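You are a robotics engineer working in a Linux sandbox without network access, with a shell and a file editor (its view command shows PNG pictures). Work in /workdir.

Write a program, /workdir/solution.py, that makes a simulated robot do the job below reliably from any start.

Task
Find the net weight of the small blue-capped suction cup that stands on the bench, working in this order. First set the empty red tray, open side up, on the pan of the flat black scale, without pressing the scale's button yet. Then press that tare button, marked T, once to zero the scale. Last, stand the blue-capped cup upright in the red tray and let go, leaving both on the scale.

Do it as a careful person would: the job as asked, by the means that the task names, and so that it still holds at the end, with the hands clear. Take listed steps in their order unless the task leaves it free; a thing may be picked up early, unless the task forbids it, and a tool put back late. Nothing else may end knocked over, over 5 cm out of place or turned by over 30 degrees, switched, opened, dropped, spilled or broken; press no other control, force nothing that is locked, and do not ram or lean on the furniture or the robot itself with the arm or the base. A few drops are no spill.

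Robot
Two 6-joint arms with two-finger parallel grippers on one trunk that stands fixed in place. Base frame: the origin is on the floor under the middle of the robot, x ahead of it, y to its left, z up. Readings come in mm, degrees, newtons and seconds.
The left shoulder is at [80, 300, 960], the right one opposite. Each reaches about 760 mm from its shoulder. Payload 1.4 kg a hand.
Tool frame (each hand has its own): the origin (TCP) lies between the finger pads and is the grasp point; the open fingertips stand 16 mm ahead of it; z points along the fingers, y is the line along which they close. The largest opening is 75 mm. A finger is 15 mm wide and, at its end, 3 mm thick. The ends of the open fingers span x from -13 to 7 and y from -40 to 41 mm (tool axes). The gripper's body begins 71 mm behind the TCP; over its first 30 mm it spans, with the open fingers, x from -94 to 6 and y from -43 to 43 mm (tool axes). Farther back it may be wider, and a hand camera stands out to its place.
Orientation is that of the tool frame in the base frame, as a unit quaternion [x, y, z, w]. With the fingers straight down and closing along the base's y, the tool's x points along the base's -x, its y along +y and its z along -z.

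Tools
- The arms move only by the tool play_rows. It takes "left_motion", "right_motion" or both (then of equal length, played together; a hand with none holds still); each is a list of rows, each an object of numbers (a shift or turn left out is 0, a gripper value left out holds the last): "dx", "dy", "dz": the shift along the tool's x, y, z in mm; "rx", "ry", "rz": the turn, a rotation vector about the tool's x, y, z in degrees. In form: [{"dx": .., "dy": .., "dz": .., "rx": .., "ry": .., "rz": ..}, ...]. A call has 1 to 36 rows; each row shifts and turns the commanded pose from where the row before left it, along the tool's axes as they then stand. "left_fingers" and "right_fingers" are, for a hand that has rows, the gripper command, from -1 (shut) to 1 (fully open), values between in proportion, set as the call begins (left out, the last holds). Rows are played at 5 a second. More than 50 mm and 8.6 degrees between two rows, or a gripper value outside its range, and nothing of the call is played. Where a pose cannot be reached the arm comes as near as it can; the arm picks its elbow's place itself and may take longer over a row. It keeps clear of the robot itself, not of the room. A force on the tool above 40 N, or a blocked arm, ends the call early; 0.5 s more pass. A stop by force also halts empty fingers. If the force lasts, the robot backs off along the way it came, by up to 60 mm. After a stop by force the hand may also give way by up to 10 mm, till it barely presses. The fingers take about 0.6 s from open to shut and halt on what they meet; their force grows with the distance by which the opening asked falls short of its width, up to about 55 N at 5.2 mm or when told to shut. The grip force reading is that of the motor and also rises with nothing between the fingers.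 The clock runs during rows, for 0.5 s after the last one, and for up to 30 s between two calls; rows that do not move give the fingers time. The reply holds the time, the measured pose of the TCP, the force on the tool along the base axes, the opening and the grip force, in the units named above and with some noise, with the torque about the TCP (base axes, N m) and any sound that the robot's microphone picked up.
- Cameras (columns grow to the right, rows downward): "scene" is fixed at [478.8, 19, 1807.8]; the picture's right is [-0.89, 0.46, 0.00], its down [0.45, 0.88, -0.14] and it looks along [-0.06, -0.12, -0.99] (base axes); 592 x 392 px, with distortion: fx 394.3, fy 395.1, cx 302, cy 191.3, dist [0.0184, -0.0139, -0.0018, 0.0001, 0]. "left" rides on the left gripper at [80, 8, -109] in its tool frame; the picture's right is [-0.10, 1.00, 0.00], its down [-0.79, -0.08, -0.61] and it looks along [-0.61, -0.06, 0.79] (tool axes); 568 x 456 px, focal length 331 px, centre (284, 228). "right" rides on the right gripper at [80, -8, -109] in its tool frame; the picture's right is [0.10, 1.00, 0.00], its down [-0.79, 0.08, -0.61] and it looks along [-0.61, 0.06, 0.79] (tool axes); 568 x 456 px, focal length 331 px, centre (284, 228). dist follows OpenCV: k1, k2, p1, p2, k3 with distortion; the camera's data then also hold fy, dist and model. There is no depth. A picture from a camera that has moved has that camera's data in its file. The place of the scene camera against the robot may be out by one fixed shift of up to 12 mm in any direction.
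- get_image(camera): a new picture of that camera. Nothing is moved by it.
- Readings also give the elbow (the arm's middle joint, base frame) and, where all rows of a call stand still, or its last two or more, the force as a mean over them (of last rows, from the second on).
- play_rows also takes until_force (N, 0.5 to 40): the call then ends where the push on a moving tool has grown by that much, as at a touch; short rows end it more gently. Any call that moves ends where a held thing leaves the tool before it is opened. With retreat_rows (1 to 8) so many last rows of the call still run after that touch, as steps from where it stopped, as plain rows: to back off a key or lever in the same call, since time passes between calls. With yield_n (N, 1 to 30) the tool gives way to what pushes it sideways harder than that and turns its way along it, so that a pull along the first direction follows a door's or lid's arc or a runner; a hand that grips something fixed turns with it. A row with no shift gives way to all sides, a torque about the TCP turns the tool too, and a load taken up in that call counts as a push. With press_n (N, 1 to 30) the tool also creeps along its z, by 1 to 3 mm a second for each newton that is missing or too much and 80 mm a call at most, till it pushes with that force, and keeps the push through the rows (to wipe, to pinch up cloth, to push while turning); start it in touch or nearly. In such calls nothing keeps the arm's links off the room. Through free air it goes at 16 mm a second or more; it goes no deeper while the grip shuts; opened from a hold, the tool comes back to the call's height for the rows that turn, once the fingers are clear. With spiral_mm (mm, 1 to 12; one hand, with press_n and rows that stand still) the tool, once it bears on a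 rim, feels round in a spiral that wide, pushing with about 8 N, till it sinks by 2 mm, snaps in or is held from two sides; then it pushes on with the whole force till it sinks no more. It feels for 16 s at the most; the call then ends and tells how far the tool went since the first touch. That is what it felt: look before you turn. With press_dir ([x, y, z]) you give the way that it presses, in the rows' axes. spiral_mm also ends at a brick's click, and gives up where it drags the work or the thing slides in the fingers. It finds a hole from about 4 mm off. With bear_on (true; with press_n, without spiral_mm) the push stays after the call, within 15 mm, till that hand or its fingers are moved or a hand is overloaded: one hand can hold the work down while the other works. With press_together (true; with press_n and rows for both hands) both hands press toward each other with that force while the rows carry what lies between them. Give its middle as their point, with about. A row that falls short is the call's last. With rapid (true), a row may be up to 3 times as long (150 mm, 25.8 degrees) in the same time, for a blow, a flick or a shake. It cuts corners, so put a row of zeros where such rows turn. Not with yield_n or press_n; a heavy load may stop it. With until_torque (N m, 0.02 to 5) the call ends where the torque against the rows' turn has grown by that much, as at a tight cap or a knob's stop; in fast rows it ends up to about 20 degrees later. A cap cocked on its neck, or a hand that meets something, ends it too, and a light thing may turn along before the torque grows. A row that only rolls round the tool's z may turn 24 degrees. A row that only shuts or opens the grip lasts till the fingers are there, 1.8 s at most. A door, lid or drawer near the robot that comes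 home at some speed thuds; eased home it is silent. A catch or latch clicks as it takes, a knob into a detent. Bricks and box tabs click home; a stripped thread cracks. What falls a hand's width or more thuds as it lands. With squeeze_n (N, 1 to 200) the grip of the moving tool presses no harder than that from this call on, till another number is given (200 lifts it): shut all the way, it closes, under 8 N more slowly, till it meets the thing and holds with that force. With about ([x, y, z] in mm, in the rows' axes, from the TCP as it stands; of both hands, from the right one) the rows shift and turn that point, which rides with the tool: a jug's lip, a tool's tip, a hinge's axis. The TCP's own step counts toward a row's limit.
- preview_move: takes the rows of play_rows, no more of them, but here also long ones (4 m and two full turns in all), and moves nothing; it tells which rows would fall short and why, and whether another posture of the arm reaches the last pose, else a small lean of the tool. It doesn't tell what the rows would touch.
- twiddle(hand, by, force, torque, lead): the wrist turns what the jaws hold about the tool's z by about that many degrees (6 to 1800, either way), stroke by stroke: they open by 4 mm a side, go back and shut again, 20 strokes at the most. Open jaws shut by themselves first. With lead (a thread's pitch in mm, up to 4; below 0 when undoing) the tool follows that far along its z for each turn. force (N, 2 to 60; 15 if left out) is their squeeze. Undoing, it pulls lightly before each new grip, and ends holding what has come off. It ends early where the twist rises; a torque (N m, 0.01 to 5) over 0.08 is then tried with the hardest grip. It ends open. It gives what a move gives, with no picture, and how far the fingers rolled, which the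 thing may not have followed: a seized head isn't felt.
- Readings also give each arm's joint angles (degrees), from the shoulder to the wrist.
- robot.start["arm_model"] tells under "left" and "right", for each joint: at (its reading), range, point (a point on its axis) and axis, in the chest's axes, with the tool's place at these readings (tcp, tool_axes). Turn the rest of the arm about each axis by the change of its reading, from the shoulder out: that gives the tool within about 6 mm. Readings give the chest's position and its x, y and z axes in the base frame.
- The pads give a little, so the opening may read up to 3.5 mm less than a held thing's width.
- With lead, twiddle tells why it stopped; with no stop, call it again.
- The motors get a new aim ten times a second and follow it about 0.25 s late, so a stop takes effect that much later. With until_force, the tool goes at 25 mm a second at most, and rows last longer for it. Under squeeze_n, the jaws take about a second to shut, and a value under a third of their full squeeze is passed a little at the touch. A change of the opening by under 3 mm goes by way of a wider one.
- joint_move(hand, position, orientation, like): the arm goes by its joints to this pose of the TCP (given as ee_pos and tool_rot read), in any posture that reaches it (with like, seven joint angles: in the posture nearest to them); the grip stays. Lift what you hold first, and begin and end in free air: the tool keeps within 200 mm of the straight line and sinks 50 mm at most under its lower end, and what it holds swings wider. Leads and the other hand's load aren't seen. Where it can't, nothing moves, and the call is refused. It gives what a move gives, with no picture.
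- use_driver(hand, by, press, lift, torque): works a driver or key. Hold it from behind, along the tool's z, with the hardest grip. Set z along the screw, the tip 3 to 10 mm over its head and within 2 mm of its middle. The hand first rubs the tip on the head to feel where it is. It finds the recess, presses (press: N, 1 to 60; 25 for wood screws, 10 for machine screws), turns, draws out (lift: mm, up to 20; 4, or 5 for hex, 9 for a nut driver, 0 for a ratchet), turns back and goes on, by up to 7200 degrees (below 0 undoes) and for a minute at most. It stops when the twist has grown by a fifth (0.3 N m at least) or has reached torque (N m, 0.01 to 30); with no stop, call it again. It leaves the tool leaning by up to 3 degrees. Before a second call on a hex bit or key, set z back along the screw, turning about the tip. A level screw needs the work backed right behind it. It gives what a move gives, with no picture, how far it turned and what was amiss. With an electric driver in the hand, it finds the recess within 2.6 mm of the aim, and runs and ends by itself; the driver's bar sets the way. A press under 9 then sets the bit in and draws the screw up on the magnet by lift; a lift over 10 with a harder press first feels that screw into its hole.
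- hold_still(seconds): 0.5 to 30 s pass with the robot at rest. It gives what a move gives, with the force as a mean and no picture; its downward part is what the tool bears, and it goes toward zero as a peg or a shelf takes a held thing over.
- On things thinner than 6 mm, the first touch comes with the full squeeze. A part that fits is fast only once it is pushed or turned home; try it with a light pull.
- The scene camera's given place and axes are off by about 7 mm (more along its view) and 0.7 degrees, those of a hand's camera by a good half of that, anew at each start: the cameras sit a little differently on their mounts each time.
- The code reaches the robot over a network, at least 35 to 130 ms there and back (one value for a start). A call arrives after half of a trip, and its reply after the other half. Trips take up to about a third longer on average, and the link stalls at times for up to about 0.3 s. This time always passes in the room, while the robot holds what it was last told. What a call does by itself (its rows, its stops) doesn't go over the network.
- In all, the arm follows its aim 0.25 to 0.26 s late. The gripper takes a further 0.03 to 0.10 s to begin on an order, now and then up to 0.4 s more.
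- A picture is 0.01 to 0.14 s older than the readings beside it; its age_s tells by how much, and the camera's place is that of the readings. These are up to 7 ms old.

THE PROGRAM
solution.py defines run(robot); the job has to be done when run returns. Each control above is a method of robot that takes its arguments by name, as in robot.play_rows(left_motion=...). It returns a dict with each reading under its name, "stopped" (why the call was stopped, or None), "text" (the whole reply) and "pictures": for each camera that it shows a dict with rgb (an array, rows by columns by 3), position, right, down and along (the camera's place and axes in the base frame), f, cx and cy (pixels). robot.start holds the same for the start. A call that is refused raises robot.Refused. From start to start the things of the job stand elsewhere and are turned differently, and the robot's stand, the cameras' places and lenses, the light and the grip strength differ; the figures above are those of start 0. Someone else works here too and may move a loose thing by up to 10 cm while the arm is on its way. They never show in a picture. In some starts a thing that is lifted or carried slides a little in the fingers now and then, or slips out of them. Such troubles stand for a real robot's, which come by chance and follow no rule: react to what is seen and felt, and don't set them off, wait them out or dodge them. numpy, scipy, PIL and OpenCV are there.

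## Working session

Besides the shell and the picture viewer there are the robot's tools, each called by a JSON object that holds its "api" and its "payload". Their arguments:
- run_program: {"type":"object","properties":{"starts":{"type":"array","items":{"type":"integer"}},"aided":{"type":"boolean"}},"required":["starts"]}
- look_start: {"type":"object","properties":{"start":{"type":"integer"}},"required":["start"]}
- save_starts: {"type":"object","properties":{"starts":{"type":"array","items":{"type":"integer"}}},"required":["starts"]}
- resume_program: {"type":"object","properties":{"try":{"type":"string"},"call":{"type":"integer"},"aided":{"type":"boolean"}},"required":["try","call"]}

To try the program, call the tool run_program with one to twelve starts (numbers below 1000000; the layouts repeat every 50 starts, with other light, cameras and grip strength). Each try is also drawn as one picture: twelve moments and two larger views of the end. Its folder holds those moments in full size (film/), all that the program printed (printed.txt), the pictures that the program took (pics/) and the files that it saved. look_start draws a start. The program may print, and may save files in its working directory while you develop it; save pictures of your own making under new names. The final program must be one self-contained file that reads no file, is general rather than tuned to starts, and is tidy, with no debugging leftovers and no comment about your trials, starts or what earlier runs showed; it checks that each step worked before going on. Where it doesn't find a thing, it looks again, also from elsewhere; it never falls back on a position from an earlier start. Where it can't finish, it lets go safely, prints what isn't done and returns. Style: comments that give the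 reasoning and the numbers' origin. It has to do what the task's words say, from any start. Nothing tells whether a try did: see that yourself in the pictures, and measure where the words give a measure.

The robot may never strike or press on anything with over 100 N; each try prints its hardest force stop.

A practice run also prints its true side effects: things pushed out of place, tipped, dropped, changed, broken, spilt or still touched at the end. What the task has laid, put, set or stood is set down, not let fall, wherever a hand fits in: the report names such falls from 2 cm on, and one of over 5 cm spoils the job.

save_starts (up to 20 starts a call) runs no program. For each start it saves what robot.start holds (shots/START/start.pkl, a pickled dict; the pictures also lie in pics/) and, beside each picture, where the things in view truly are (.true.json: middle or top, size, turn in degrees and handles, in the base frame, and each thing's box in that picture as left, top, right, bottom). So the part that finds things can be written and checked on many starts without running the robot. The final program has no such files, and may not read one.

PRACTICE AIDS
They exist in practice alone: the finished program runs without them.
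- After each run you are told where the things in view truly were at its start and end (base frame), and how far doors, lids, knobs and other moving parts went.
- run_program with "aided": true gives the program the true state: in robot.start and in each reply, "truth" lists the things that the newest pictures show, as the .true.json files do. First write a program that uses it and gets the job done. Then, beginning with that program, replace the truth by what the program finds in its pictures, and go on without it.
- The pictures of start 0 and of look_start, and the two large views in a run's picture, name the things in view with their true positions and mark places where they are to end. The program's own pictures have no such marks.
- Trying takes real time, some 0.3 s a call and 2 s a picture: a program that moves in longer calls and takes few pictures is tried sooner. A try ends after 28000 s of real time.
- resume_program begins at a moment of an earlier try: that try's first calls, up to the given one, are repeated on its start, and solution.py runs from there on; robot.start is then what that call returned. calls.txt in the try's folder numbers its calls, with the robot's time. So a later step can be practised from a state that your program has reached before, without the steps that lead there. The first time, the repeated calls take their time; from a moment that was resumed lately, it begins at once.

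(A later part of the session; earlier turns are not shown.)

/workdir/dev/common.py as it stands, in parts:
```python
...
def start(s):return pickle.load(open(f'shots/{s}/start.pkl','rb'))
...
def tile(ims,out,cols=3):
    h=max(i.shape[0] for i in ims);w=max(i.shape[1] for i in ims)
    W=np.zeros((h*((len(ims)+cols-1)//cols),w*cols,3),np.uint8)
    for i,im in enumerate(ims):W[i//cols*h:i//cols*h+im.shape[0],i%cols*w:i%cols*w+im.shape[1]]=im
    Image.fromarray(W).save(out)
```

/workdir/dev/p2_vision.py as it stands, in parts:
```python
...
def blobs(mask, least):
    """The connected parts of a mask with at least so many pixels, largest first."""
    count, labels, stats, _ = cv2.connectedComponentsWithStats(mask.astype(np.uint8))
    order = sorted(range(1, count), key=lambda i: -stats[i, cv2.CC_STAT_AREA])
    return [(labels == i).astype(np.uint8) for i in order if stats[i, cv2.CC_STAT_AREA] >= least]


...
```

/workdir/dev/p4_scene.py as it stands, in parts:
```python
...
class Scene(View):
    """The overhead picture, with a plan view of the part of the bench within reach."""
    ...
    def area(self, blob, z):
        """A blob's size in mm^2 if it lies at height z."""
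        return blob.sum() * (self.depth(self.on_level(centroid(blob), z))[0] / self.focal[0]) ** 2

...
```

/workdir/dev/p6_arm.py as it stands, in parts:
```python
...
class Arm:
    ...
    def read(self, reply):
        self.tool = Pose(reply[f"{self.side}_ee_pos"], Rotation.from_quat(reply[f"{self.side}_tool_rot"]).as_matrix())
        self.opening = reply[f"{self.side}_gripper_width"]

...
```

```bash
cd /workdir/dev; cat p7_plan.py common.py t_scene.py t_plan.py sheet.py
```

```text
# ---- Planning ------------------------------------------------------------
class Relief:
    """How high things stand over the bench, cell by cell, and where it is bare."""

    MARGIN = 8.0  # kept free round everything, for what the scene camera is off

    def __init__(self, scene, scale, tray, cup, moving):
        """`moving` is the frame, tray or cup, of the thing that is about to be lifted away."""
        self.cells = np.dstack([Scene.ORIGIN + Scene.CELL * np.moveaxis(np.indices(Scene.CELLS), 0, -1),
                                np.full(Scene.CELLS, BENCH_Z)])
        pixels = scene.project(self.cells)
        from_scale = box_distance(scale, SCALE_HALF, self.cells)
        from_tray = box_distance(tray, TRAY_HALF, self.cells)
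        from_cup = flat_distance(self.cells, cup.at(CAP_MIDDLE)) - (SKIRT_RADIUS if cup.tilt < 45 else 27)
        named = np.min([from_scale, from_tray, from_cup], axis=0) < 16  # with their shadows
        bare = cv2.medianBlur((sample(scene.bare, pixels) > 0.5).astype(np.uint8), 7)
        bench = cv2.fillPoly(np.zeros_like(bare), [cv2.convexHull(contour(blobs(bare | named, 1)[0]))], 1) > 0
        dark = cv2.medianBlur(((sample(scene.paleness, pixels, 1) < 0.3) & bench & ~named).astype(np.uint8), 9)
        self.free = (bare > 0) | named & (self.cells[..., 0] > BENCH_EDGE_X)
        self.button = scale.at(BUTTON)
        # Unknown dark things are taken to be as high as the other tray.
        self.height = np.max([40.0 * cv2.dilate(dark, np.ones((5, 5))), SCALE_HEIGHT * (from_scale < self.MARGIN)], 0)
        if moving is not tray:
            wall = np.where(from_tray > -12 - self.MARGIN, TRAY_HEIGHT, TRAY_FLOOR)
            self.raise_to(tray.p[2] + wall, from_tray < self.MARGIN)
        if moving is not cup:
            self.raise_to(cup.at(CAP_MIDDLE)[2] + CUP_HEIGHT - CAP_MIDDLE[2], from_cup < self.MARGIN + 4)

    def raise_to(self, z, where):
        self.height = np.maximum(self.height, (z - BENCH_Z) * where)

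    @staticmethod
    def look_up(chart, points):
        cell = np.clip(np.round((points[..., :2] - Scene.ORIGIN) / Scene.CELL).astype(int), 0, np.array(chart.shape) - 1)
        return chart[cell[..., 0], cell[..., 1]]

    def clearance(self, points):
        """The least height of each set of points over whatever is under them."""
        return (points[..., 2] - BENCH_Z - self.look_up(self.height, points)).min(axis=-1)

    def has_room(self, points):
        return self.look_up(self.free & (self.height == 0), points).all(axis=-1)


def hand_points(opening):
    """Points on the underside of the fingers, the gripper's body and the camera's 25 mm cube."""
    fingers = [(x, s * (opening / 2 + y), z) for z, front, thick in ((16, -4, 3), (-10, -22, 9), (-35, -50, 18))
               for x in (front, 6) for y in (0, thick) for s in (-1, 1)]
    body = itertools.product((-94, -44, 6), (-60, -30, 0, 30, 60), [-68])
    camera = itertools.product((66, 94), (-20, 0, 20), (-97, -121))
    return np.array([*fingers, *body, *camera], float)


class Tray:
    """How the tray is seen and held: by a wall, one finger inside and one outside."""

    name = "tray"
    find = staticmethod(close_tray)
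    opening, held_width, release = 42.0, (1.0, 9.0), 26.0
    squeeze = 200  # all there is: the whole tray hangs sideways from the pinch
    middle = xyz(z=TRAY_HEIGHT / 2)
    shape = np.vstack(TRAY_SHAPE)
    footprint = np.vstack([TRAY_RIM * [k, k, 0] for k in (1, 0.7, 0.35)])

    @staticmethod
    def grips():
        """Tool poses in the tray's frame, and what each costs."""
        side, way, lean, along = grid([0, 90, 180, 270], [-1, 1], np.arange(0, 51, 5), [-45, -22, 0, 22, 45])
        wall = np.where(side % 180, TRAY_HALF[1], TRAY_HALF[0]) - 6.5
        # The walls slope outward by 8 degrees; the fingers do the same, so the tray hangs level.
        # At 24 mm the fingertips stay 3 mm over the tray's floor.
        grips = Pose(R=turn(z=side)) @ Pose(xyz(wall, along, 24), hand_axes(90 * way, lean, 8 * way))
        return grips, ((lean - 22) / 20) ** 2 + 0.5 * np.maximum(lean - 40, 0) + (along / 16) ** 2 + wall / 100

    @staticmethod
    def rests():
        x, y, yaw = grid(np.arange(450, 651, 25), np.arange(-250, 351, 30), np.arange(-180, 180, 15))
        return Pose(xyz(x, y, BENCH_Z), turn(z=yaw))


class Cup:
    """How the cup is seen and held: across its blue cap."""

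    name = "cup"
    find = staticmethod(close_cup)
    opening, held_width, release = 62.0, (21.0, 37.0), 52.0
    squeeze = 25
    middle = CAP_MIDDLE
    shape = np.vstack([circle(SKIRT_RADIUS, 0), *CAP_SHAPE, circle(5, CUP_HEIGHT)])
    footprint = np.vstack([circle(SKIRT_RADIUS + 8, z)[::2] for z in (0, CUP_HEIGHT)])

    @staticmethod
    def grips():
        heading, lean = grid(np.arange(-180, 180, 15), np.arange(0, 46, 5))
        # At 23 mm the pads cover the cap and the fingertips stay over the skirt's brim.
        grips = Pose(xyz(z=23), hand_axes(heading, lean))
        return grips, ((lean - 20) / 20) ** 2 + 0.5 * np.maximum(lean - 40, 0)

    @staticmethod
    def rests():
        x, y, yaw = grid(np.arange(440, 601, 40), np.arange(-200, 201, 25), np.arange(-180, 180, 30))
        return Pose(xyz(x, y, BENCH_Z), turn(z=yaw))


def reach_cost(leeway):
    """Nothing with 25 mm in hand for errors of sight, rising to the edge of reach."""
    return np.where(leeway > 0, 3 * np.clip(1 - leeway / 25, 0, 1) ** 2, np.inf)


def carry_path(arm, kind, grip, start, goal, relief):
    """The cheapest way for the held thing from over `start` to over `goal`: its frames and the cost.

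    It stays low, so that a slip is only a short fall, and rises early over
    what is in the way. It had rather go round tall things and the button.
    """
    share = np.linspace(0, 1, 25)
    first, last = start @ grip, goal @ grip
    attitude = turn(z=-first.yaw) @ first.R
    pitch = turn_vector(attitude.T @ turn(z=-last.yaw) @ last.R)
    line = goal.at(kind.middle) - start.at(kind.middle)
    aside = unit(np.cross(UP, line) + 1e-6)
    ground = cv2.dilate(relief.height, np.ones((7, 7)))
    best = (None, np.inf)
    for bulge, haste in itertools.product((0, -40, 40, -90, 90), (1, 0.5, 2)):
        turned = share ** haste if haste >= 1 else 1 - (1 - share) ** 2
        axes = turn(z=first.yaw + turned * (last.yaw - first.yaw)) @ attitude @ turn(*np.outer(pitch, turned)) @ grip.R.T
        middles = start.at(kind.middle) + np.outer(share, line) + np.outer(bulge * np.sin(np.pi * share), aside)
        path = Pose(middles, axes) @ Pose(-kind.middle)
        outline = path.at(kind.footprint)
        under = relief.look_up(ground, outline).max(axis=1)
        way = np.cumsum([0, *np.linalg.norm(np.diff(outline, axis=0), axis=2).max(axis=1)])
        height = (under - 0.8 * np.abs(way - way[:, None])).max(axis=1) + CARRY_GAP
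        path = path.shifted(np.outer(BENCH_Z + height - path.at(kind.shape)[..., 2].min(axis=1), UP))
        cost = (reach_cost(arm.leeway(path @ grip).min() + 4) + way[-1] / 400
                + 4 * (under.max() > max(under[0], under[-1], SCALE_HEIGHT)) * (kind is Tray)
                + 4 * (flat_distance(outline, relief.button).min() < 18))
        if cost < best[1]:
            best = (path, cost)
    return best


def plan_move(arms, kind, start, goals, goal_costs, relief):
    """The arm, grip and destination for the thing's next move, or None.

    The destination is one of the goals; or, where no one grip reaches both ends
    well, a bare place on the bench from which a second grip does.
    """
    grips, grip_costs = kind.grips()

    def hold_costs(frames, opening):
        """By frame, arm and grip."""
        tools = frames[:, None] @ grips
        costs = np.stack([reach_cost(np.minimum(arm.leeway(tools), arm.leeway(tools.shifted(UP * 35)) + 4))
                          for arm in arms], axis=1) + grip_costs / 2
        reached = np.isfinite(costs).any(axis=1)
        reached[reached] = relief.clearance(tools[reached].at(hand_points(opening))) > 1
        return np.where(reached[:, None], costs, np.inf)

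    picking = hold_costs(Pose.join([start]), kind.opening)
    placing = hold_costs(goals, kind.release) + goal_costs[:, None, None]
    rests = kind.rests()
    rests = rests[relief.has_room(rests.at(kind.footprint * 1.1))]
    resting = hold_costs(rests, kind.opening)
    onward = np.minimum((resting + placing.min(axis=0)).min(axis=(1, 2), initial=np.inf),
                        30 + flat_distance(rests.p, goals.p[0]) / 20)  # or at least get nearer
    onward += flat_distance(rests.p, goals.p[0]) / 400 + 4  # a second grip is worth 4 of discomfort
    ends = Pose.join([goals, rests])
    totals = picking + np.concatenate([placing, resting + onward[:, None, None]])
    rough = totals + (flat_distance(ends.p, start.p) / 400)[:, None, None]
    best = (None, np.inf)
    for index in np.argsort(rough, axis=None)[:150]:
        end, arm, grip = np.unravel_index(index, totals.shape)
        if rough[end, arm, grip] >= best[1] - 0.5:
            break
        cost = totals[end, arm, grip] + carry_path(arms[arm], kind, grips[grip], start, ends[end], relief)[1]
        if cost < best[1]:
            best = ((arms[arm], grips[grip], ends[end]), cost)
    return best[0]


def pan_goals(scale):
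    """Frames for the tray on the pan that leave the display in sight and the button free for a finger."""
    ahead, askew, flip = grid([3, 8, 13], np.arange(-10, 31, 5), [0, 180])
    goals = scale @ Pose(PAN + xyz(ahead), turn(z=askew + flip))
    fit = np.array([leaves_controls_free(goals[i], scale, 8) for i in range(len(ahead))])
    return goals[fit], ((ahead / 10) ** 2 + (askew / 18) ** 2)[fit]


def leaves_controls_free(tray, scale, spare=0.0):
    """Whether the tray's lip stays off the display, and 24 mm (the finger's slope) from the button's middle."""
    return (box_distance(tray, TRAY_HALF, scale.at(BUTTON)) > 24 + spare
            and box_distance(tray, TRAY_HALF, scale.at(DISPLAY_CORNERS)).min() > spare - 5)


def tray_goals(tray):
    """Frames for the cup standing in the tray, the middle preferred."""
    x, y, yaw = grid([-15, 0, 15], [-30, -15, 0, 15, 30], np.arange(-180, 180, 15))
    return tray @ Pose(xyz(x, y, TRAY_FLOOR), turn(z=yaw)), (np.hypot(x, y) / 25) ** 2


import glob,pickle,json,time
for f in sorted(glob.glob('dev/p[0-9]_*.py')):exec(open(f).read())
from PIL import Image
np.set_printoptions(suppress=True,linewidth=200,precision=2)
def toolpose(rep,side):return Pose(rep[side+'_ee_pos'],Rotation.from_quat(rep[side+'_tool_rot']).as_matrix())
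def start(s):return pickle.load(open(f'shots/{s}/start.pkl','rb'))
def truths(s):
    return [t for c in ['scene','left','right'] for t in json.load(open(f'shots/{s}/pics/000_{c}.true.json'))['things']]
def tpose(tr,name):
    n={'tray':'red hold tray','cup':'blue-capped suction cup','scale':'check scale'}[name]
    for t in tr:
        if t['name']==n and 'centre' in t:
            if name=='scale':return Pose([*t['centre'][:2],838],turn(z=t['yaw']+90))
            return Pose([*t['centre'][:2],t['foot_top_z'][0]],turn(z=t['yaw']))
def probeviews(run,s):
    last=start(s);cams={k:HandCamera(k) for k in('left','right')}
    L=pickle.load(open(f'runs/{run}/log.pkl','rb'))
    for _ in range(2):
        out=[]
        for tag,c,rep in L:
            if 'time' in rep:last=rep
            if c in cams and c in rep['pictures']:
                T=toolpose(last,c);out.append((tag,c,cams[c].view(rep['pictures'][c],T,last[c+'_gripper_width']),T,rep['truth']))
    print({k:(c.place,c.tip_scores) for k,c in cams.items()})
    return out
def draw(v,polys=(),pts=(),k=1):
    im=cv2.resize(v.rgb.astype(np.uint8),None,fx=k,fy=k,interpolation=cv2.INTER_CUBIC)
    cv2.drawContours(im,[c*k for c in cv2.findContours(1-v.hidden,cv2.RETR_LIST,cv2.CHAIN_APPROX_NONE)[0]],-1,(255,0,255),1)
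    for p in polys:cv2.polylines(im,[np.round(((p+.5)*k-.5)*8).astype(np.int32)],True,(0,255,0),1,cv2.LINE_AA,3)
    for p in pts:cv2.circle(im,tuple(np.round((p+.5)*k-.5).astype(int)),1,(255,255,0),-1)
    return im
def tile(ims,out,cols=3):
    h=max(i.shape[0] for i in ims);w=max(i.shape[1] for i in ims)
    W=np.zeros((h*((len(ims)+cols-1)//cols),w*cols,3),np.uint8)
    for i,im in enumerate(ims):W[i//cols*h:i//cols*h+im.shape[0],i%cols*w:i%cols*w+im.shape[1]]=im
    Image.fromarray(W).save(out)
exec(open('dev/common.py').read())
ims=[]
for s in range(40):
    t=time.time();v=Scene(start(s)['pictures']['scene']);tr=truths(s)
    S,T,C=v.scale(),v.tray(),v.cups()
    f=lambda P,n:None if P is None else np.r_[(P.p-tpose(tr,n).p)[:2],wrap(P.yaw-tpose(tr,n).yaw,360 if n=='scale' else 180)].round(1)
    print(s,'%.2f'%v.score,f(S,'scale'),f(T,'tray'),[(c-tpose(tr,'cup').p)[:2].round().tolist() for c in C],[t["handles"][0][0] for t in tr if t["name"]=="spares drawer"][:1],'%.1fs'%(time.time()-t))
    if s in(18,19,24,25):ims+=[np.dstack([v.paleness*255]*3).astype(np.uint8)[::2,::2],(v.rgb*v.bare[...,None]).astype(np.uint8)[::2,::2]]
tile(ims,'pics/a.png',4)
exec(open('dev/common.py').read())
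import sys
class R: pass
for s in range(40):
    r=R();r.start=start(s);arms=[Arm(r,'left'),Arm(r,'right')];tr=truths(s)
    if s==0:
        for a in arms:print(a.joints(a.tool),a.forward(a.joints(a.tool)).p-a.tool.p,a.links,a.hub,a.wrist_stop,a.leeway(a.rest))
    v=Scene(r.start['pictures']['scene']);S,T,C=[tpose(tr,n) for n in('scale','tray','cup')]
    v.position+=S.p-v.scale().p
    out=f'{s} ';t=time.time()
    for kind in (Tray,Cup):
        for k in range(4):
            th=T if kind is Tray else C
            rel=Relief(v,S,T,C,th)
            if k==0 and kind is Tray:rel0=rel;T0=T;C0=C
            old=(box_distance(T0,TRAY_HALF,rel.cells)<25)|(flat_distance(rel.cells,C0.p)<40)
            rel.free=rel0.free;rel.height[old&(rel.height==40)]=0
            p=plan_move(arms,kind,th,*(pan_goals(S) if kind is Tray else tray_goals(T)),rel)
            if p is None:out+=' NONE';break
            a,g,e=p;f=th@g;l=e@g;path,c=carry_path(a,kind,g,th,e,rel)
            out+=f" | {kind.name} {a.side[0]} g{g.p[:2].round().astype(int) if kind is Tray else ''} L{180-g.tilt:.0f} h{f.yaw:.0f}>{l.yaw:.0f} lw{a.leeway(f):.0f},{a.leeway(l):.0f} c{c:.1f} "
            if kind is Tray:T=e
            else:C=e
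            if e.p[2]>830:out+=f"{(e.p-S.at(PAN))[:2].round()} {wrap(e.yaw,180):.0f}";break
            out+=f'REST{e.p[:2]}'
    print(out,'%.1fs'%(time.time()-t))
import sys,glob
from PIL import Image,ImageDraw
def sheet(files,out,cols=3,scale=1):
    ims=[Image.open(f).convert('RGB') for f in files]
    w=int(max(i.width for i in ims)*scale);h=int(max(i.height for i in ims)*scale)
    W=Image.new('RGB',(w*cols,h*((len(ims)+cols-1)//cols)))
    for i,(im,f) in enumerate(zip(ims,files)):
        im=im.resize((int(im.width*scale),int(im.height*scale)));ImageDraw.Draw(im).text((3,3),f.split('/')[-1],fill='yellow');W.paste(im,((i%cols)*w,(i//cols)*h))
    W.save(out)
if __name__=='__main__':
    sheet(sys.argv[4:],sys.argv[1],int(sys.argv[2]),float(sys.argv[3]))
```

```bash
cd /workdir; cat solution.py; cat runs/003_start0/printed.txt | head -80; cat runs/003_start0/calls.txt | head -40; ls runs/003_start0 runs/003_start0/pics
```

```text
import numpy as np, pickle, time
from scipy.spatial.transform import Rotation as Rot
def rotv(v): return Rot.from_rotvec(v).as_matrix()
def tool_rot(heading, lean):
    return rotv([0,0,np.radians(heading)]) @ rotv([0,-np.radians(lean),0]) @ np.diag([-1.,1,-1])
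class Kin:
    def __init__(s, start, side):
        m=start['arm_model'][side]
        keep=[i for i,a in enumerate(m['axis']) if np.linalg.norm(a)>.5]
        C=np.array(start['chest axes']).T; c=np.array(start['chest position'])
        s.keep=keep
        s.at=np.radians(m['at'])[keep]; s.rng=np.radians(m['range'])[keep]
        s.pt=np.array(m['point'])[keep]@C.T+c; s.ax=np.array(m['axis'])[keep]@C.T
        s.ax/=np.linalg.norm(s.ax,axis=1)[:,None]
        s.tcp=C@m['tcp']+c; s.R=C@np.array(m['tool_axes']).T
    def fk(s,q):
        R=np.eye(3);t=np.zeros(3);A=[];P=[]
        for a,p,Rj in zip(s.ax,s.pt,rotv(s.ax*(q-s.at)[:,None])):
            A.append(R@a);P.append(R@p+t)
            t=t+R@(p-Rj@p);R=R@Rj
        pos=R@s.tcp+t;A=np.array(A)
        return pos,R@s.R,np.vstack([np.cross(A,pos-np.array(P)).T,A.T])
    def ik(s,pos,R,q=None):
        q=s.at.copy() if q is None else q.copy()
        W=np.array([1,1,1,200,200,200.])
        for _ in range(60):
            p,Rc,J=s.fk(q)
            e=np.r_[pos-p,Rot.from_matrix(R@Rc.T).as_rotvec()]*W
            if np.linalg.norm(e)<.3: return q
            J=J*W[:,None]
            d=np.linalg.solve(J.T@J+25*np.eye(6),J.T@e)
            d*=min(1,.5/np.abs(d).max())
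            q=np.clip(q+d,s.rng[:,0],s.rng[:,1])
        return None
LOG=[]
class Arm:
    def __init__(s,robot,side):
        s.r=robot;s.side=side;s.kin=Kin(robot.start,side);s.read(robot.start);s.cp,s.cR=s.p.copy(),s.R.copy()
    def read(s,rep):
        s.rep=rep;s.p=np.array(rep[s.side+'_ee_pos']);s.R=Rot.from_quat(rep[s.side+'_tool_rot']).as_matrix()
    def go(s,p,R,step=30,fingers=None,still=0,tag='',**kw):
        p=np.array(p,float)
        rv=Rot.from_matrix(s.cR.T@R).as_rotvec()
        n=int(max(1,np.ceil(np.linalg.norm(p-s.cp)/step),np.ceil(np.degrees(np.linalg.norm(rv))/7)))
        rows=[];Rc=s.cR
        for i in range(n):
            d=Rc.T@(p-s.cp)/n;r=np.degrees(rv)/n
            rows.append(dict(zip(['dx','dy','dz','rx','ry','rz'],map(float,np.r_[d,r]))));Rc=Rc@rotv(rv/n)
        rows+=[{'dx':0.}]*still
        a={s.side+'_motion':rows}
        if fingers is not None:a[s.side+'_fingers']=fingers
        t=time.time()
        rep=s.r.play_rows(**a,**kw);s.read(rep);s.cp,s.cR=p,R
        print(tag,s.side,'t',rep['time'],'real %.1f'%(time.time()-t),'cmd',p,'err',(s.p-p).round(1),'rot',np.degrees(Rot.from_matrix(s.R@R.T).as_rotvec()).round(1),'F',rep[s.side+'_force'],'w',rep[s.side+'_gripper_width'],rep['stopped'],list(rep['pictures']))
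        LOG.append((tag,s.side,rep))
        return rep
    def pic(s,tag,cam=None):
        rep=s.r.get_image(camera=cam or s.side);LOG.append((tag,cam or s.side,rep));return rep

    def settle(s,p,R,n=2):
        for _ in range(n):
            e=np.array(p)-s.p
            if np.abs(e).max()<1.5:break
            s.go(s.cp+e,R,tag='settle');print('    left',(s.p-p).round(1))
def truth(rep,name):
    for t in rep['truth']:
        if t['name']==name and 'centre' in t:return t
def run(robot):
    A=Arm(robot,'right');L=Arm(robot,'left');Z=np.array([0,0,1.])
    def tr(tag,name='red hold tray',cam=None):
        t=truth(A.pic(tag,cam),name);print('  ',tag,t);return t
    try:
        print(type(robot.start['truth']))
        sc=np.array(truth(robot.start,'check scale')['centre'])
        L.go([380,200,960],tool_rot(-55,35))
        A.go([sc[0]-130,sc[1],980],tool_rot(0,10));A.pic('scale')
        t=truth(robot.start,'red hold tray')
        for d in (120,120,50):
            h=(t['yaw']+90)%180-90;R=tool_rot(h,42)
            g=np.array(t['centre'])-96*R[:,1];g[2]=846
            A.go(g-d*R[:,2],R);t=tr('tray')
        A.go(g+35*Z,R,fingers=0.2);A.settle(g+35*Z,R);tr('tray')
        A.go(A.cp-35*Z,R,step=10);A.settle(g,R);tr('tray')
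        A.go(A.cp,R,fingers=-1,still=4);tr('gripped');print(A.rep['right_grasp_force'])
        A.go(A.cp+55*Z,R,step=10);t=tr('lifted');L.pic('lifted');tr('lifted',cam='scene')
        R=tool_rot(0,42);p=np.array([sc[0]+22,sc[1]-96,864])
        A.go(p+35*Z,R,step=20);tr('over');L.pic('over');tr('over',cam='scene')
        for i in range(5):
            A.go(A.cp-9*Z,R,step=10,still=2);tr('lower')
        A.go(A.cp,R,fingers=-.2,still=4);tr('released')
        A.go(A.cp+60*Z,R,step=15)
        R=tool_rot(0,15);b=np.array([sc[0]-86,sc[1]-55,841])
        A.go(b+[-50,30,120],R,fingers=1);tr('scale')
        A.go(b-R[:,2]*16+25*Z,R,fingers=-1);A.settle(b-R[:,2]*16+25*Z,R);tr('button','check scale tare button')
        A.go(A.cp-15*Z,R);tr('button','check scale tare button')
        for i in range(7):
            A.go(A.cp-3*Z,R,still=2);print(A.rep['text'] if 'sound' in A.rep['text'] else '');tr('button','check scale tare button')
        A.go(A.cp+60*Z,R);tr('button','check scale tare button')
        A.go([420,-150,980],tool_rot(30,25),fingers=1)
        N='blue-capped suction cup'
        t=tr('cup',N,'scene')
        R=tool_rot(45,25)
        for d in (120,120,60):
            g=np.array(t['centre']);g[2]=845
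            A.go(g-d*R[:,2],R);t=tr('cup',N)
        A.go(g+30*Z,R);A.settle(g+30*Z,R);tr('cup',N)
        A.go(A.cp-30*Z,R,step=10);A.settle(g,R);tr('cup',N)
        A.go(A.cp,R,fingers=-1,still=6,squeeze_n=20);tr('gripped',N);print(A.rep['right_grasp_force']);L.pic('gripped')
        A.go(A.cp+75*Z,R,step=10);t=tr('lifted',N);L.pic('lifted')
        R=tool_rot(0,25);p=np.array([sc[0]+22,sc[1],867])
        A.go(p+50*Z,R,step=20);tr('over',N)
        for i in range(6):
            A.go(A.cp-10*Z,R,step=10,still=2);tr('lower',N)
        A.go(A.cp,R,fingers=.4,still=4);tr('released',N)
        A.go(A.cp+70*Z,R,step=15)
        A.go(b+[-50,30,120],tool_rot(0,15),fingers=1);tr('scale');tr('end',cam='scene')
    finally:
        pickle.dump(LOG,open('log.pkl','wb'))
 right t 1.8 real 1.2 cmd [ 440. -340.  980.] err [-2.6  0.2  0.2] rot [-0.2  0.2 -0.4] F [-4.2, 1.2, -1.7] w 75.0 None []
time: 1.8
left_ee_pos: [302.5, 300.1, 1018.1]
left_tool_rot: [-0.001, 1.0, -0.004, -0.007]
left_force: [-0.8, 0.5, -0.2]
left_moment: [0.03, 0.02, -0.02]
left_gripper_width: 75.0
left_grasp_force: 0.1
left_joint angles: [-0.3, 4.4, 0.0, 91.5, 85.0, 89.6, -0.2]
left_elbow: [99.6, 298.7, 1222.8]
right_ee_pos: [437.4, -339.8, 980.2]
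right_tool_rot: [0.003, 0.992, -0.002, 0.129]
right_force: [-4.2, 1.2, -1.7]
right_moment: [-0.06, 0.03, -0.07]
right_gripper_width: 75.0
right_grasp_force: 0.1
right_joint angles: [-6.0, 19.6, 0.0, 80.7, 64.9, 88.7, -5.4]
right_elbow: [168.4, -310.0, 1210.0]
right joints allow a turn about the tool's z of: [130.0, -110.0]
chest position: [0.0, 0.2, 960.0]
chest axes: [[1.0, 0.0, 0.0], [0.0, 1.0, 0.0], [0.0, 0.0, 1.0]]
dict_keys(['stopped', 'text', 'time', 'left_ee_pos', 'left_tool_rot', 'left_force', 'left_moment', 'left_gripper_width', 'left_grasp_force', 'left_joint angles', 'left_elbow', 'right_ee_pos', 'right_tool_rot', 'right_force', 'right_moment', 'right_gripper_width', 'right_grasp_force', 'right_joint angles', 'right_elbow', "right joints allow a turn about the tool's z of", 'chest position', 'chest axes', 'truth', 'pictures'])
taken
dict_keys(['stopped', 'text', 'taken', 'truth', 'pictures'])
still right t 2.6 real 0.5 cmd [ 440. -340.  980.] err [-2.6  0.1  0.2] rot [-0.2  0.2 -0.4] F [-3.3, 1.6, -1.7] w 75.0 None []
still right t 3.3 real 0.7 cmd [ 440. -340.  980.] err [-2.5  0.   0.2] rot [-0.2  0.2 -0.4] F [-3.9, 0.2, -1.5] w 75.0 None []
 right t 4.7 real 0.9 cmd [ 480. -340.  900.] err [-0.8 -2.7  1.8] rot [ 0.2 -0.2 -0.1] F [-10.6, 0.2, -1.9] w 75.0 None []
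 right t 6.5 real 1.1 cmd [ 444. -395.  900.] err [-0.5 -1.  -1.2] rot [-0.2  0.6 -0.4] F [4.2, -0.6, 0.2] w 0.0 None []
 right t 7.6 real 0.9 cmd [ 444. -395.  875.] err [ 1.8 -1.9  7.1] rot [-0.4 -0.5 -0.3] F [0.6, -0.1, 2.8] w 0.0 None []
 right t 8.8 real 1.1 cmd [ 444. -395.  960.] err [-2.  -0.5 -5.9] rot [-0.1  1.  -0.1] F [-1.0, 1.3, -2.0] w 74.9 None []
 right t 11.8 real 2.3 cmd [394. -65. 960.] err [-1.4  0.   0.8] rot [ 0.1 -0.   0.4] F [-5.4, -3.0, -2.3] w 74.9 None []
 right t 12.8 real 1.0 cmd [394. -65. 905.] err [1.2 1.5 5. ] rot [ 0.3 -0.3  0.3] F [1.4, 0.8, 2.4] w 74.9 None []
 right t 14.3 real 1.5 cmd [350. -90. 880.] err [ 0.3  0.6 -2. ] rot [-0.2  0.6  0.3] F [6.0, 2.7, -0.2] w 74.9 None []
 right t 15.7 real 0.9 cmd [394. -65. 960.] err [-2.9  0.2  1.1] rot [-0.1 -0.7  0.1] F [-7.1, -4.1, -3.6] w 74.9 None []
 right t 17.3 real 1.1 cmd [520. -20. 960.] err [-3.1  3.3  5.5] rot [ 0.4 -0.4  0.7] F [6.8, 4.8, 3.2] w 74.9 None []
 right t 18.9 real 1.1 cmd [587. -60. 900.] err [-2.3  0.6  5.5] rot [-0.1 -0.3 -0.1] F [5.0, 1.5, 1.0] w 74.9 None []
 right t 21.2 real 1.7 cmd [ 400. -120. 1000.] err [ 1.1  0.4 -3.4] rot [0.2 0.4 0.4] F [5.3, 3.0, 1.6] w 74.9 None []
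 left t 24.5 real 2.3 cmd [ 400.   60. 1010.] err [-2.3  4.4 -0.4] rot [0.5 0.4 0.5] F [-0.1, 0.2, 0.0] w 75.0 None []
 right t 26.4 real 1.1 cmd [ 400. -120. 1000.] err [ 0.2  0.1 -3.2] rot [-0.   0.4  0.1] F [2.2, 1.1, -0.1] w 0.0 None []
 right t 29.6 real 2.4 cmd [ 400. -120. 1000.] err [-1.8  0.2  0.2] rot [-0.2 -0.2 -0.3] F [-4.6, -1.1, -2.9] w 37.7 None []
1 1.8 s play_rows
2 1.8 s get_image
3 2.6 s play_rows
4 3.3 s play_rows
5 4.7 s play_rows
6 4.8 s get_image
7 6.5 s play_rows
8 6.8 s get_image
9 7.6 s play_rows
10 7.6 s get_image
11 8.8 s play_rows
12 11.8 s play_rows
13 11.8 s get_image
14 12.8 s play_rows
15 12.8 s get_image
16 14.3 s play_rows
17 14.3 s get_image
18 15.7 s play_rows
19 17.3 s play_rows
20 17.3 s get_image
21 18.9 s play_rows
22 18.9 s get_image
23 19.0 s get_image
24 21.2 s play_rows
25 24.5 s play_rows
26 24.6 s get_image
27 26.4 s play_rows
28 26.4 s get_image
29 26.5 s get_image
30 29.6 s play_rows
31 29.7 s get_image
32 29.8 s get_image
runs/003_start0:
calls.txt
film
film.png
log.pkl
pics
printed.txt
solution.py

runs/003_start0/pics:
000_left.json
000_left.png
000_right.json
000_right.png
000_scene.json
000_scene.png
002_right.json
002_right.png
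006_right.json
006_right.png
009_right.json
009_right.png
011_right.json
011_right.png
015_right.json
015_right.png
017_right.json
017_right.png
019_right.json
019_right.png
023_right.json
023_right.png
025_right.json
025_right.png
026_scene.json
026_scene.png
030_left.json
030_left.png
032_left.json
032_left.png
033_right.json
033_right.png
036_left.json
036_left.png
037_right.json
037_right.png
```

View /workdir/start0/pics/000_scene.png

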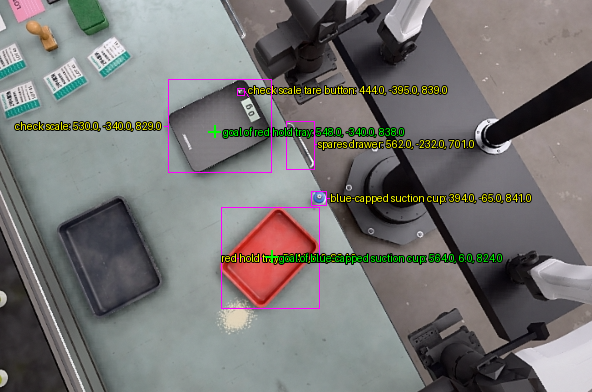

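```bash
cd /workdir; time python3 dev/t_scene.py; nproc
```

```text
0 1.78 [-3.1 -4.2 -0.1] [-4.7  0.4 -0.2] [[-5.0, -2.0]] [353.0] 0.5s
1 1.55 [ 7.3  5.2 -0.2] [ 7.1  6.5 -0.4] [[7.0, 7.0]] [353.0] 0.5s
2 1.75 [-8.1  6.7  0.9] [-12.9   3.5   0.8] [[-12.0, 2.0]] [353.0] 0.5s
3 1.82 [-10.1   0.7   0. ] [-10.9  -1.8  -0.2] [[-9.0, -3.0]] [353.0] 0.5s
4 1.83 [-0.8 15.1 -0.3] [-0.8 10.4 -0.1] [[1.0, 11.0]] [353.0] 0.5s
5 1.90 [ 2.6 -0.2 -0.3] [ 3.9 -0.1 -0.6] [[5.0, 3.0]] [353.0] 0.5s
6 1.72 [-6.6 -2.9  0.5] [-8.3 -1.4  0.2] [[-9.0, 6.0]] [303.0] 0.5s
7 1.91 [ 9.7  5.6 -0.1] [9.3 4.3 0. ] [[10.0, 6.0]] [353.0] 0.5s
8 1.58 [-1.  -2.9  0.1] [-3.1 -2.8 -0.1] [[-4.0, -3.0]] [353.0] 0.5s
9 1.84 [-9.1  5.3  0.2] [-11.1   1.6  -0.6] [[-4.0, 3.0]] [353.0] 0.5s
10 1.79 [-8.5 -3.8 -0.1] [-9.3 -6.6  0.4] [[-7.0, -8.0]] [353.0] 0.5s
11 1.93 [-1.1 -4.6  0.5] [-3.9 -5.   0.3] [[-5.0, -4.0]] [353.0] 0.5s
12 1.88 [ 19.1 -13.8   0.2] [ 19.6 -11.1   0.2] [[19.0, -9.0]] [353.0] 0.5s
13 1.82 [-5.1  0.9  0.7] [-6.3  3.4  0.4] [[-10.0, 5.0]] [353.0] 0.5s
14 1.67 [ 1.9  2.4 -0.2] [0.2 1.1 0.4] [[-3.0, -4.0]] [353.0] 0.5s
15 1.89 [15.7  3.3 -0.7] None [[19.0, 1.0]] [303.0] 0.5s
16 1.81 [-2.7 -7.2  0.1] [-3.6 -6.5 -0.2] [[-4.0, -5.0]] [353.0] 0.5s
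17 1.85 [-6.5  6.4 -0.1] [-7.3  4.9  0.3] [[-6.0, 5.0]] [353.0] 0.5s
18 1.42 [ 21.1 -17.9   0.5] [ 21.8 -13.5   0.2] [[19.0, -13.0]] [353.0] 0.5s
19 1.54 [ 3.4  9.2 -0. ] [ 5.8 11.2 -0.3] [[4.0, 15.0]] [353.0] 0.5s
20 1.89 [-5.1 -9.4 -0.2] [ -4.7 -10.3  -0.4] [[-3.0, -10.0]] [353.0] 0.5s
21 1.87 [ 6.9 11.4  0.3] [ 7.3  8.8 -0.4] [[10.0, 8.0]] [353.0] 0.5s
22 1.80 [15.7 -1.9  0. ] [15.2 -0.4 -0.1] [[15.0, -1.0]] [353.0] 0.5s
23 1.92 [13.1  0.6  0.3] [10.6 -2.5 -0.3] [[13.0, -5.0]] [353.0] 0.5s
24 1.77 [24.5  6.3 -0.7] [25.4  6.3  0.2] [[27.0, 7.0], [320.0, 400.0]] [353.0] 0.5s
25 1.88 [ 8.3 -1.9  0.1] [ 6.3 -1.4  0.3] [[7.0, -4.0], [477.0, 407.0]] [353.0] 0.5s
26 1.81 [-10.9  20.4  -0.5] [-9.8 16.6 -0.1] [[-9.0, 15.0]] [] 0.5s
27 1.87 [-19.1  -2.9  -0.1] [-18.5  -7.2  -0.9] [[-15.0, -9.0]] [353.0] 0.5s
28 1.71 [18.2 16.   0.6] [15.1 13.4  0.7] [[17.0, 12.0], [478.0, 345.0]] [] 0.5s
29 1.89 [-4.2 22.9  0.8] [-6.1 22.5  1. ] [[-9.0, 21.0]] [353.0] 0.5s
30 1.77 [ 8.2  6.9 -0.4] [10.4  7.2 -0.1] [[10.0, 8.0]] [353.0] 0.5s
31 1.86 [-4.7 11.4 -0.1] [-5.7  8.3  0.2] [[-8.0, 11.0]] [] 0.5s
32 1.67 [ 2.1 -5.7  0.8] [-0.8 -8.5  0.8] [[2.0, -12.0]] [] 0.5s
33 1.78 [-1.2  6.4 -0.4] [-0.5  7.8  0.2] [[-1.0, 10.0]] [353.0] 0.5s
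34 1.95 [12.2  3.6  0.1] [11.5  1.8 -0.1] [[12.0, -3.0]] [353.0] 0.5s
35 1.61 [ 7.4 -6.   0.4] [ 5.  -4.3  0.2] [[3.0, -3.0]] [303.0] 0.5s
36 1.83 [5.6 8.3 0.6] [2.5 7.7 0.5] [[4.0, 5.0]] [353.0] 0.5s
37 1.76 [3.6 3.  0.2] [ 1.3 -0.8 -0.1] [[4.0, -1.0]] [353.0] 0.5s
38 1.91 [ 19.8 -12.4   0.3] [ 16.9 -14.6   0. ] [[16.0, -16.0]] [353.0] 0.5s
39 1.84 [10.7  0.6 -0.1] [11.2 -4.2 -0.7] [[12.0, -2.0]] [353.0] 0.5s
2
real	0m19.687s
user	0m19.785s
sys	0m0.156s
```

```bash
cd /workdir; cat > dev/t3.py <<'E'
exec(open('dev/common.py').read())
v=Scene(start(15)['pictures']['scene'])
tile([v.rgb.astype(np.uint8),np.dstack([v.red*255]*3).astype(np.uint8)],'pics/a.png',2)
print([(b.sum(),v.area(b,820)) for b in blobs(v.red,40)])
E
python3 dev/t3.py
```

```text
[(np.uint64(6970), np.float64(30804.51010586205)), (np.uint64(972), np.float64(6590.377964312228))]
```

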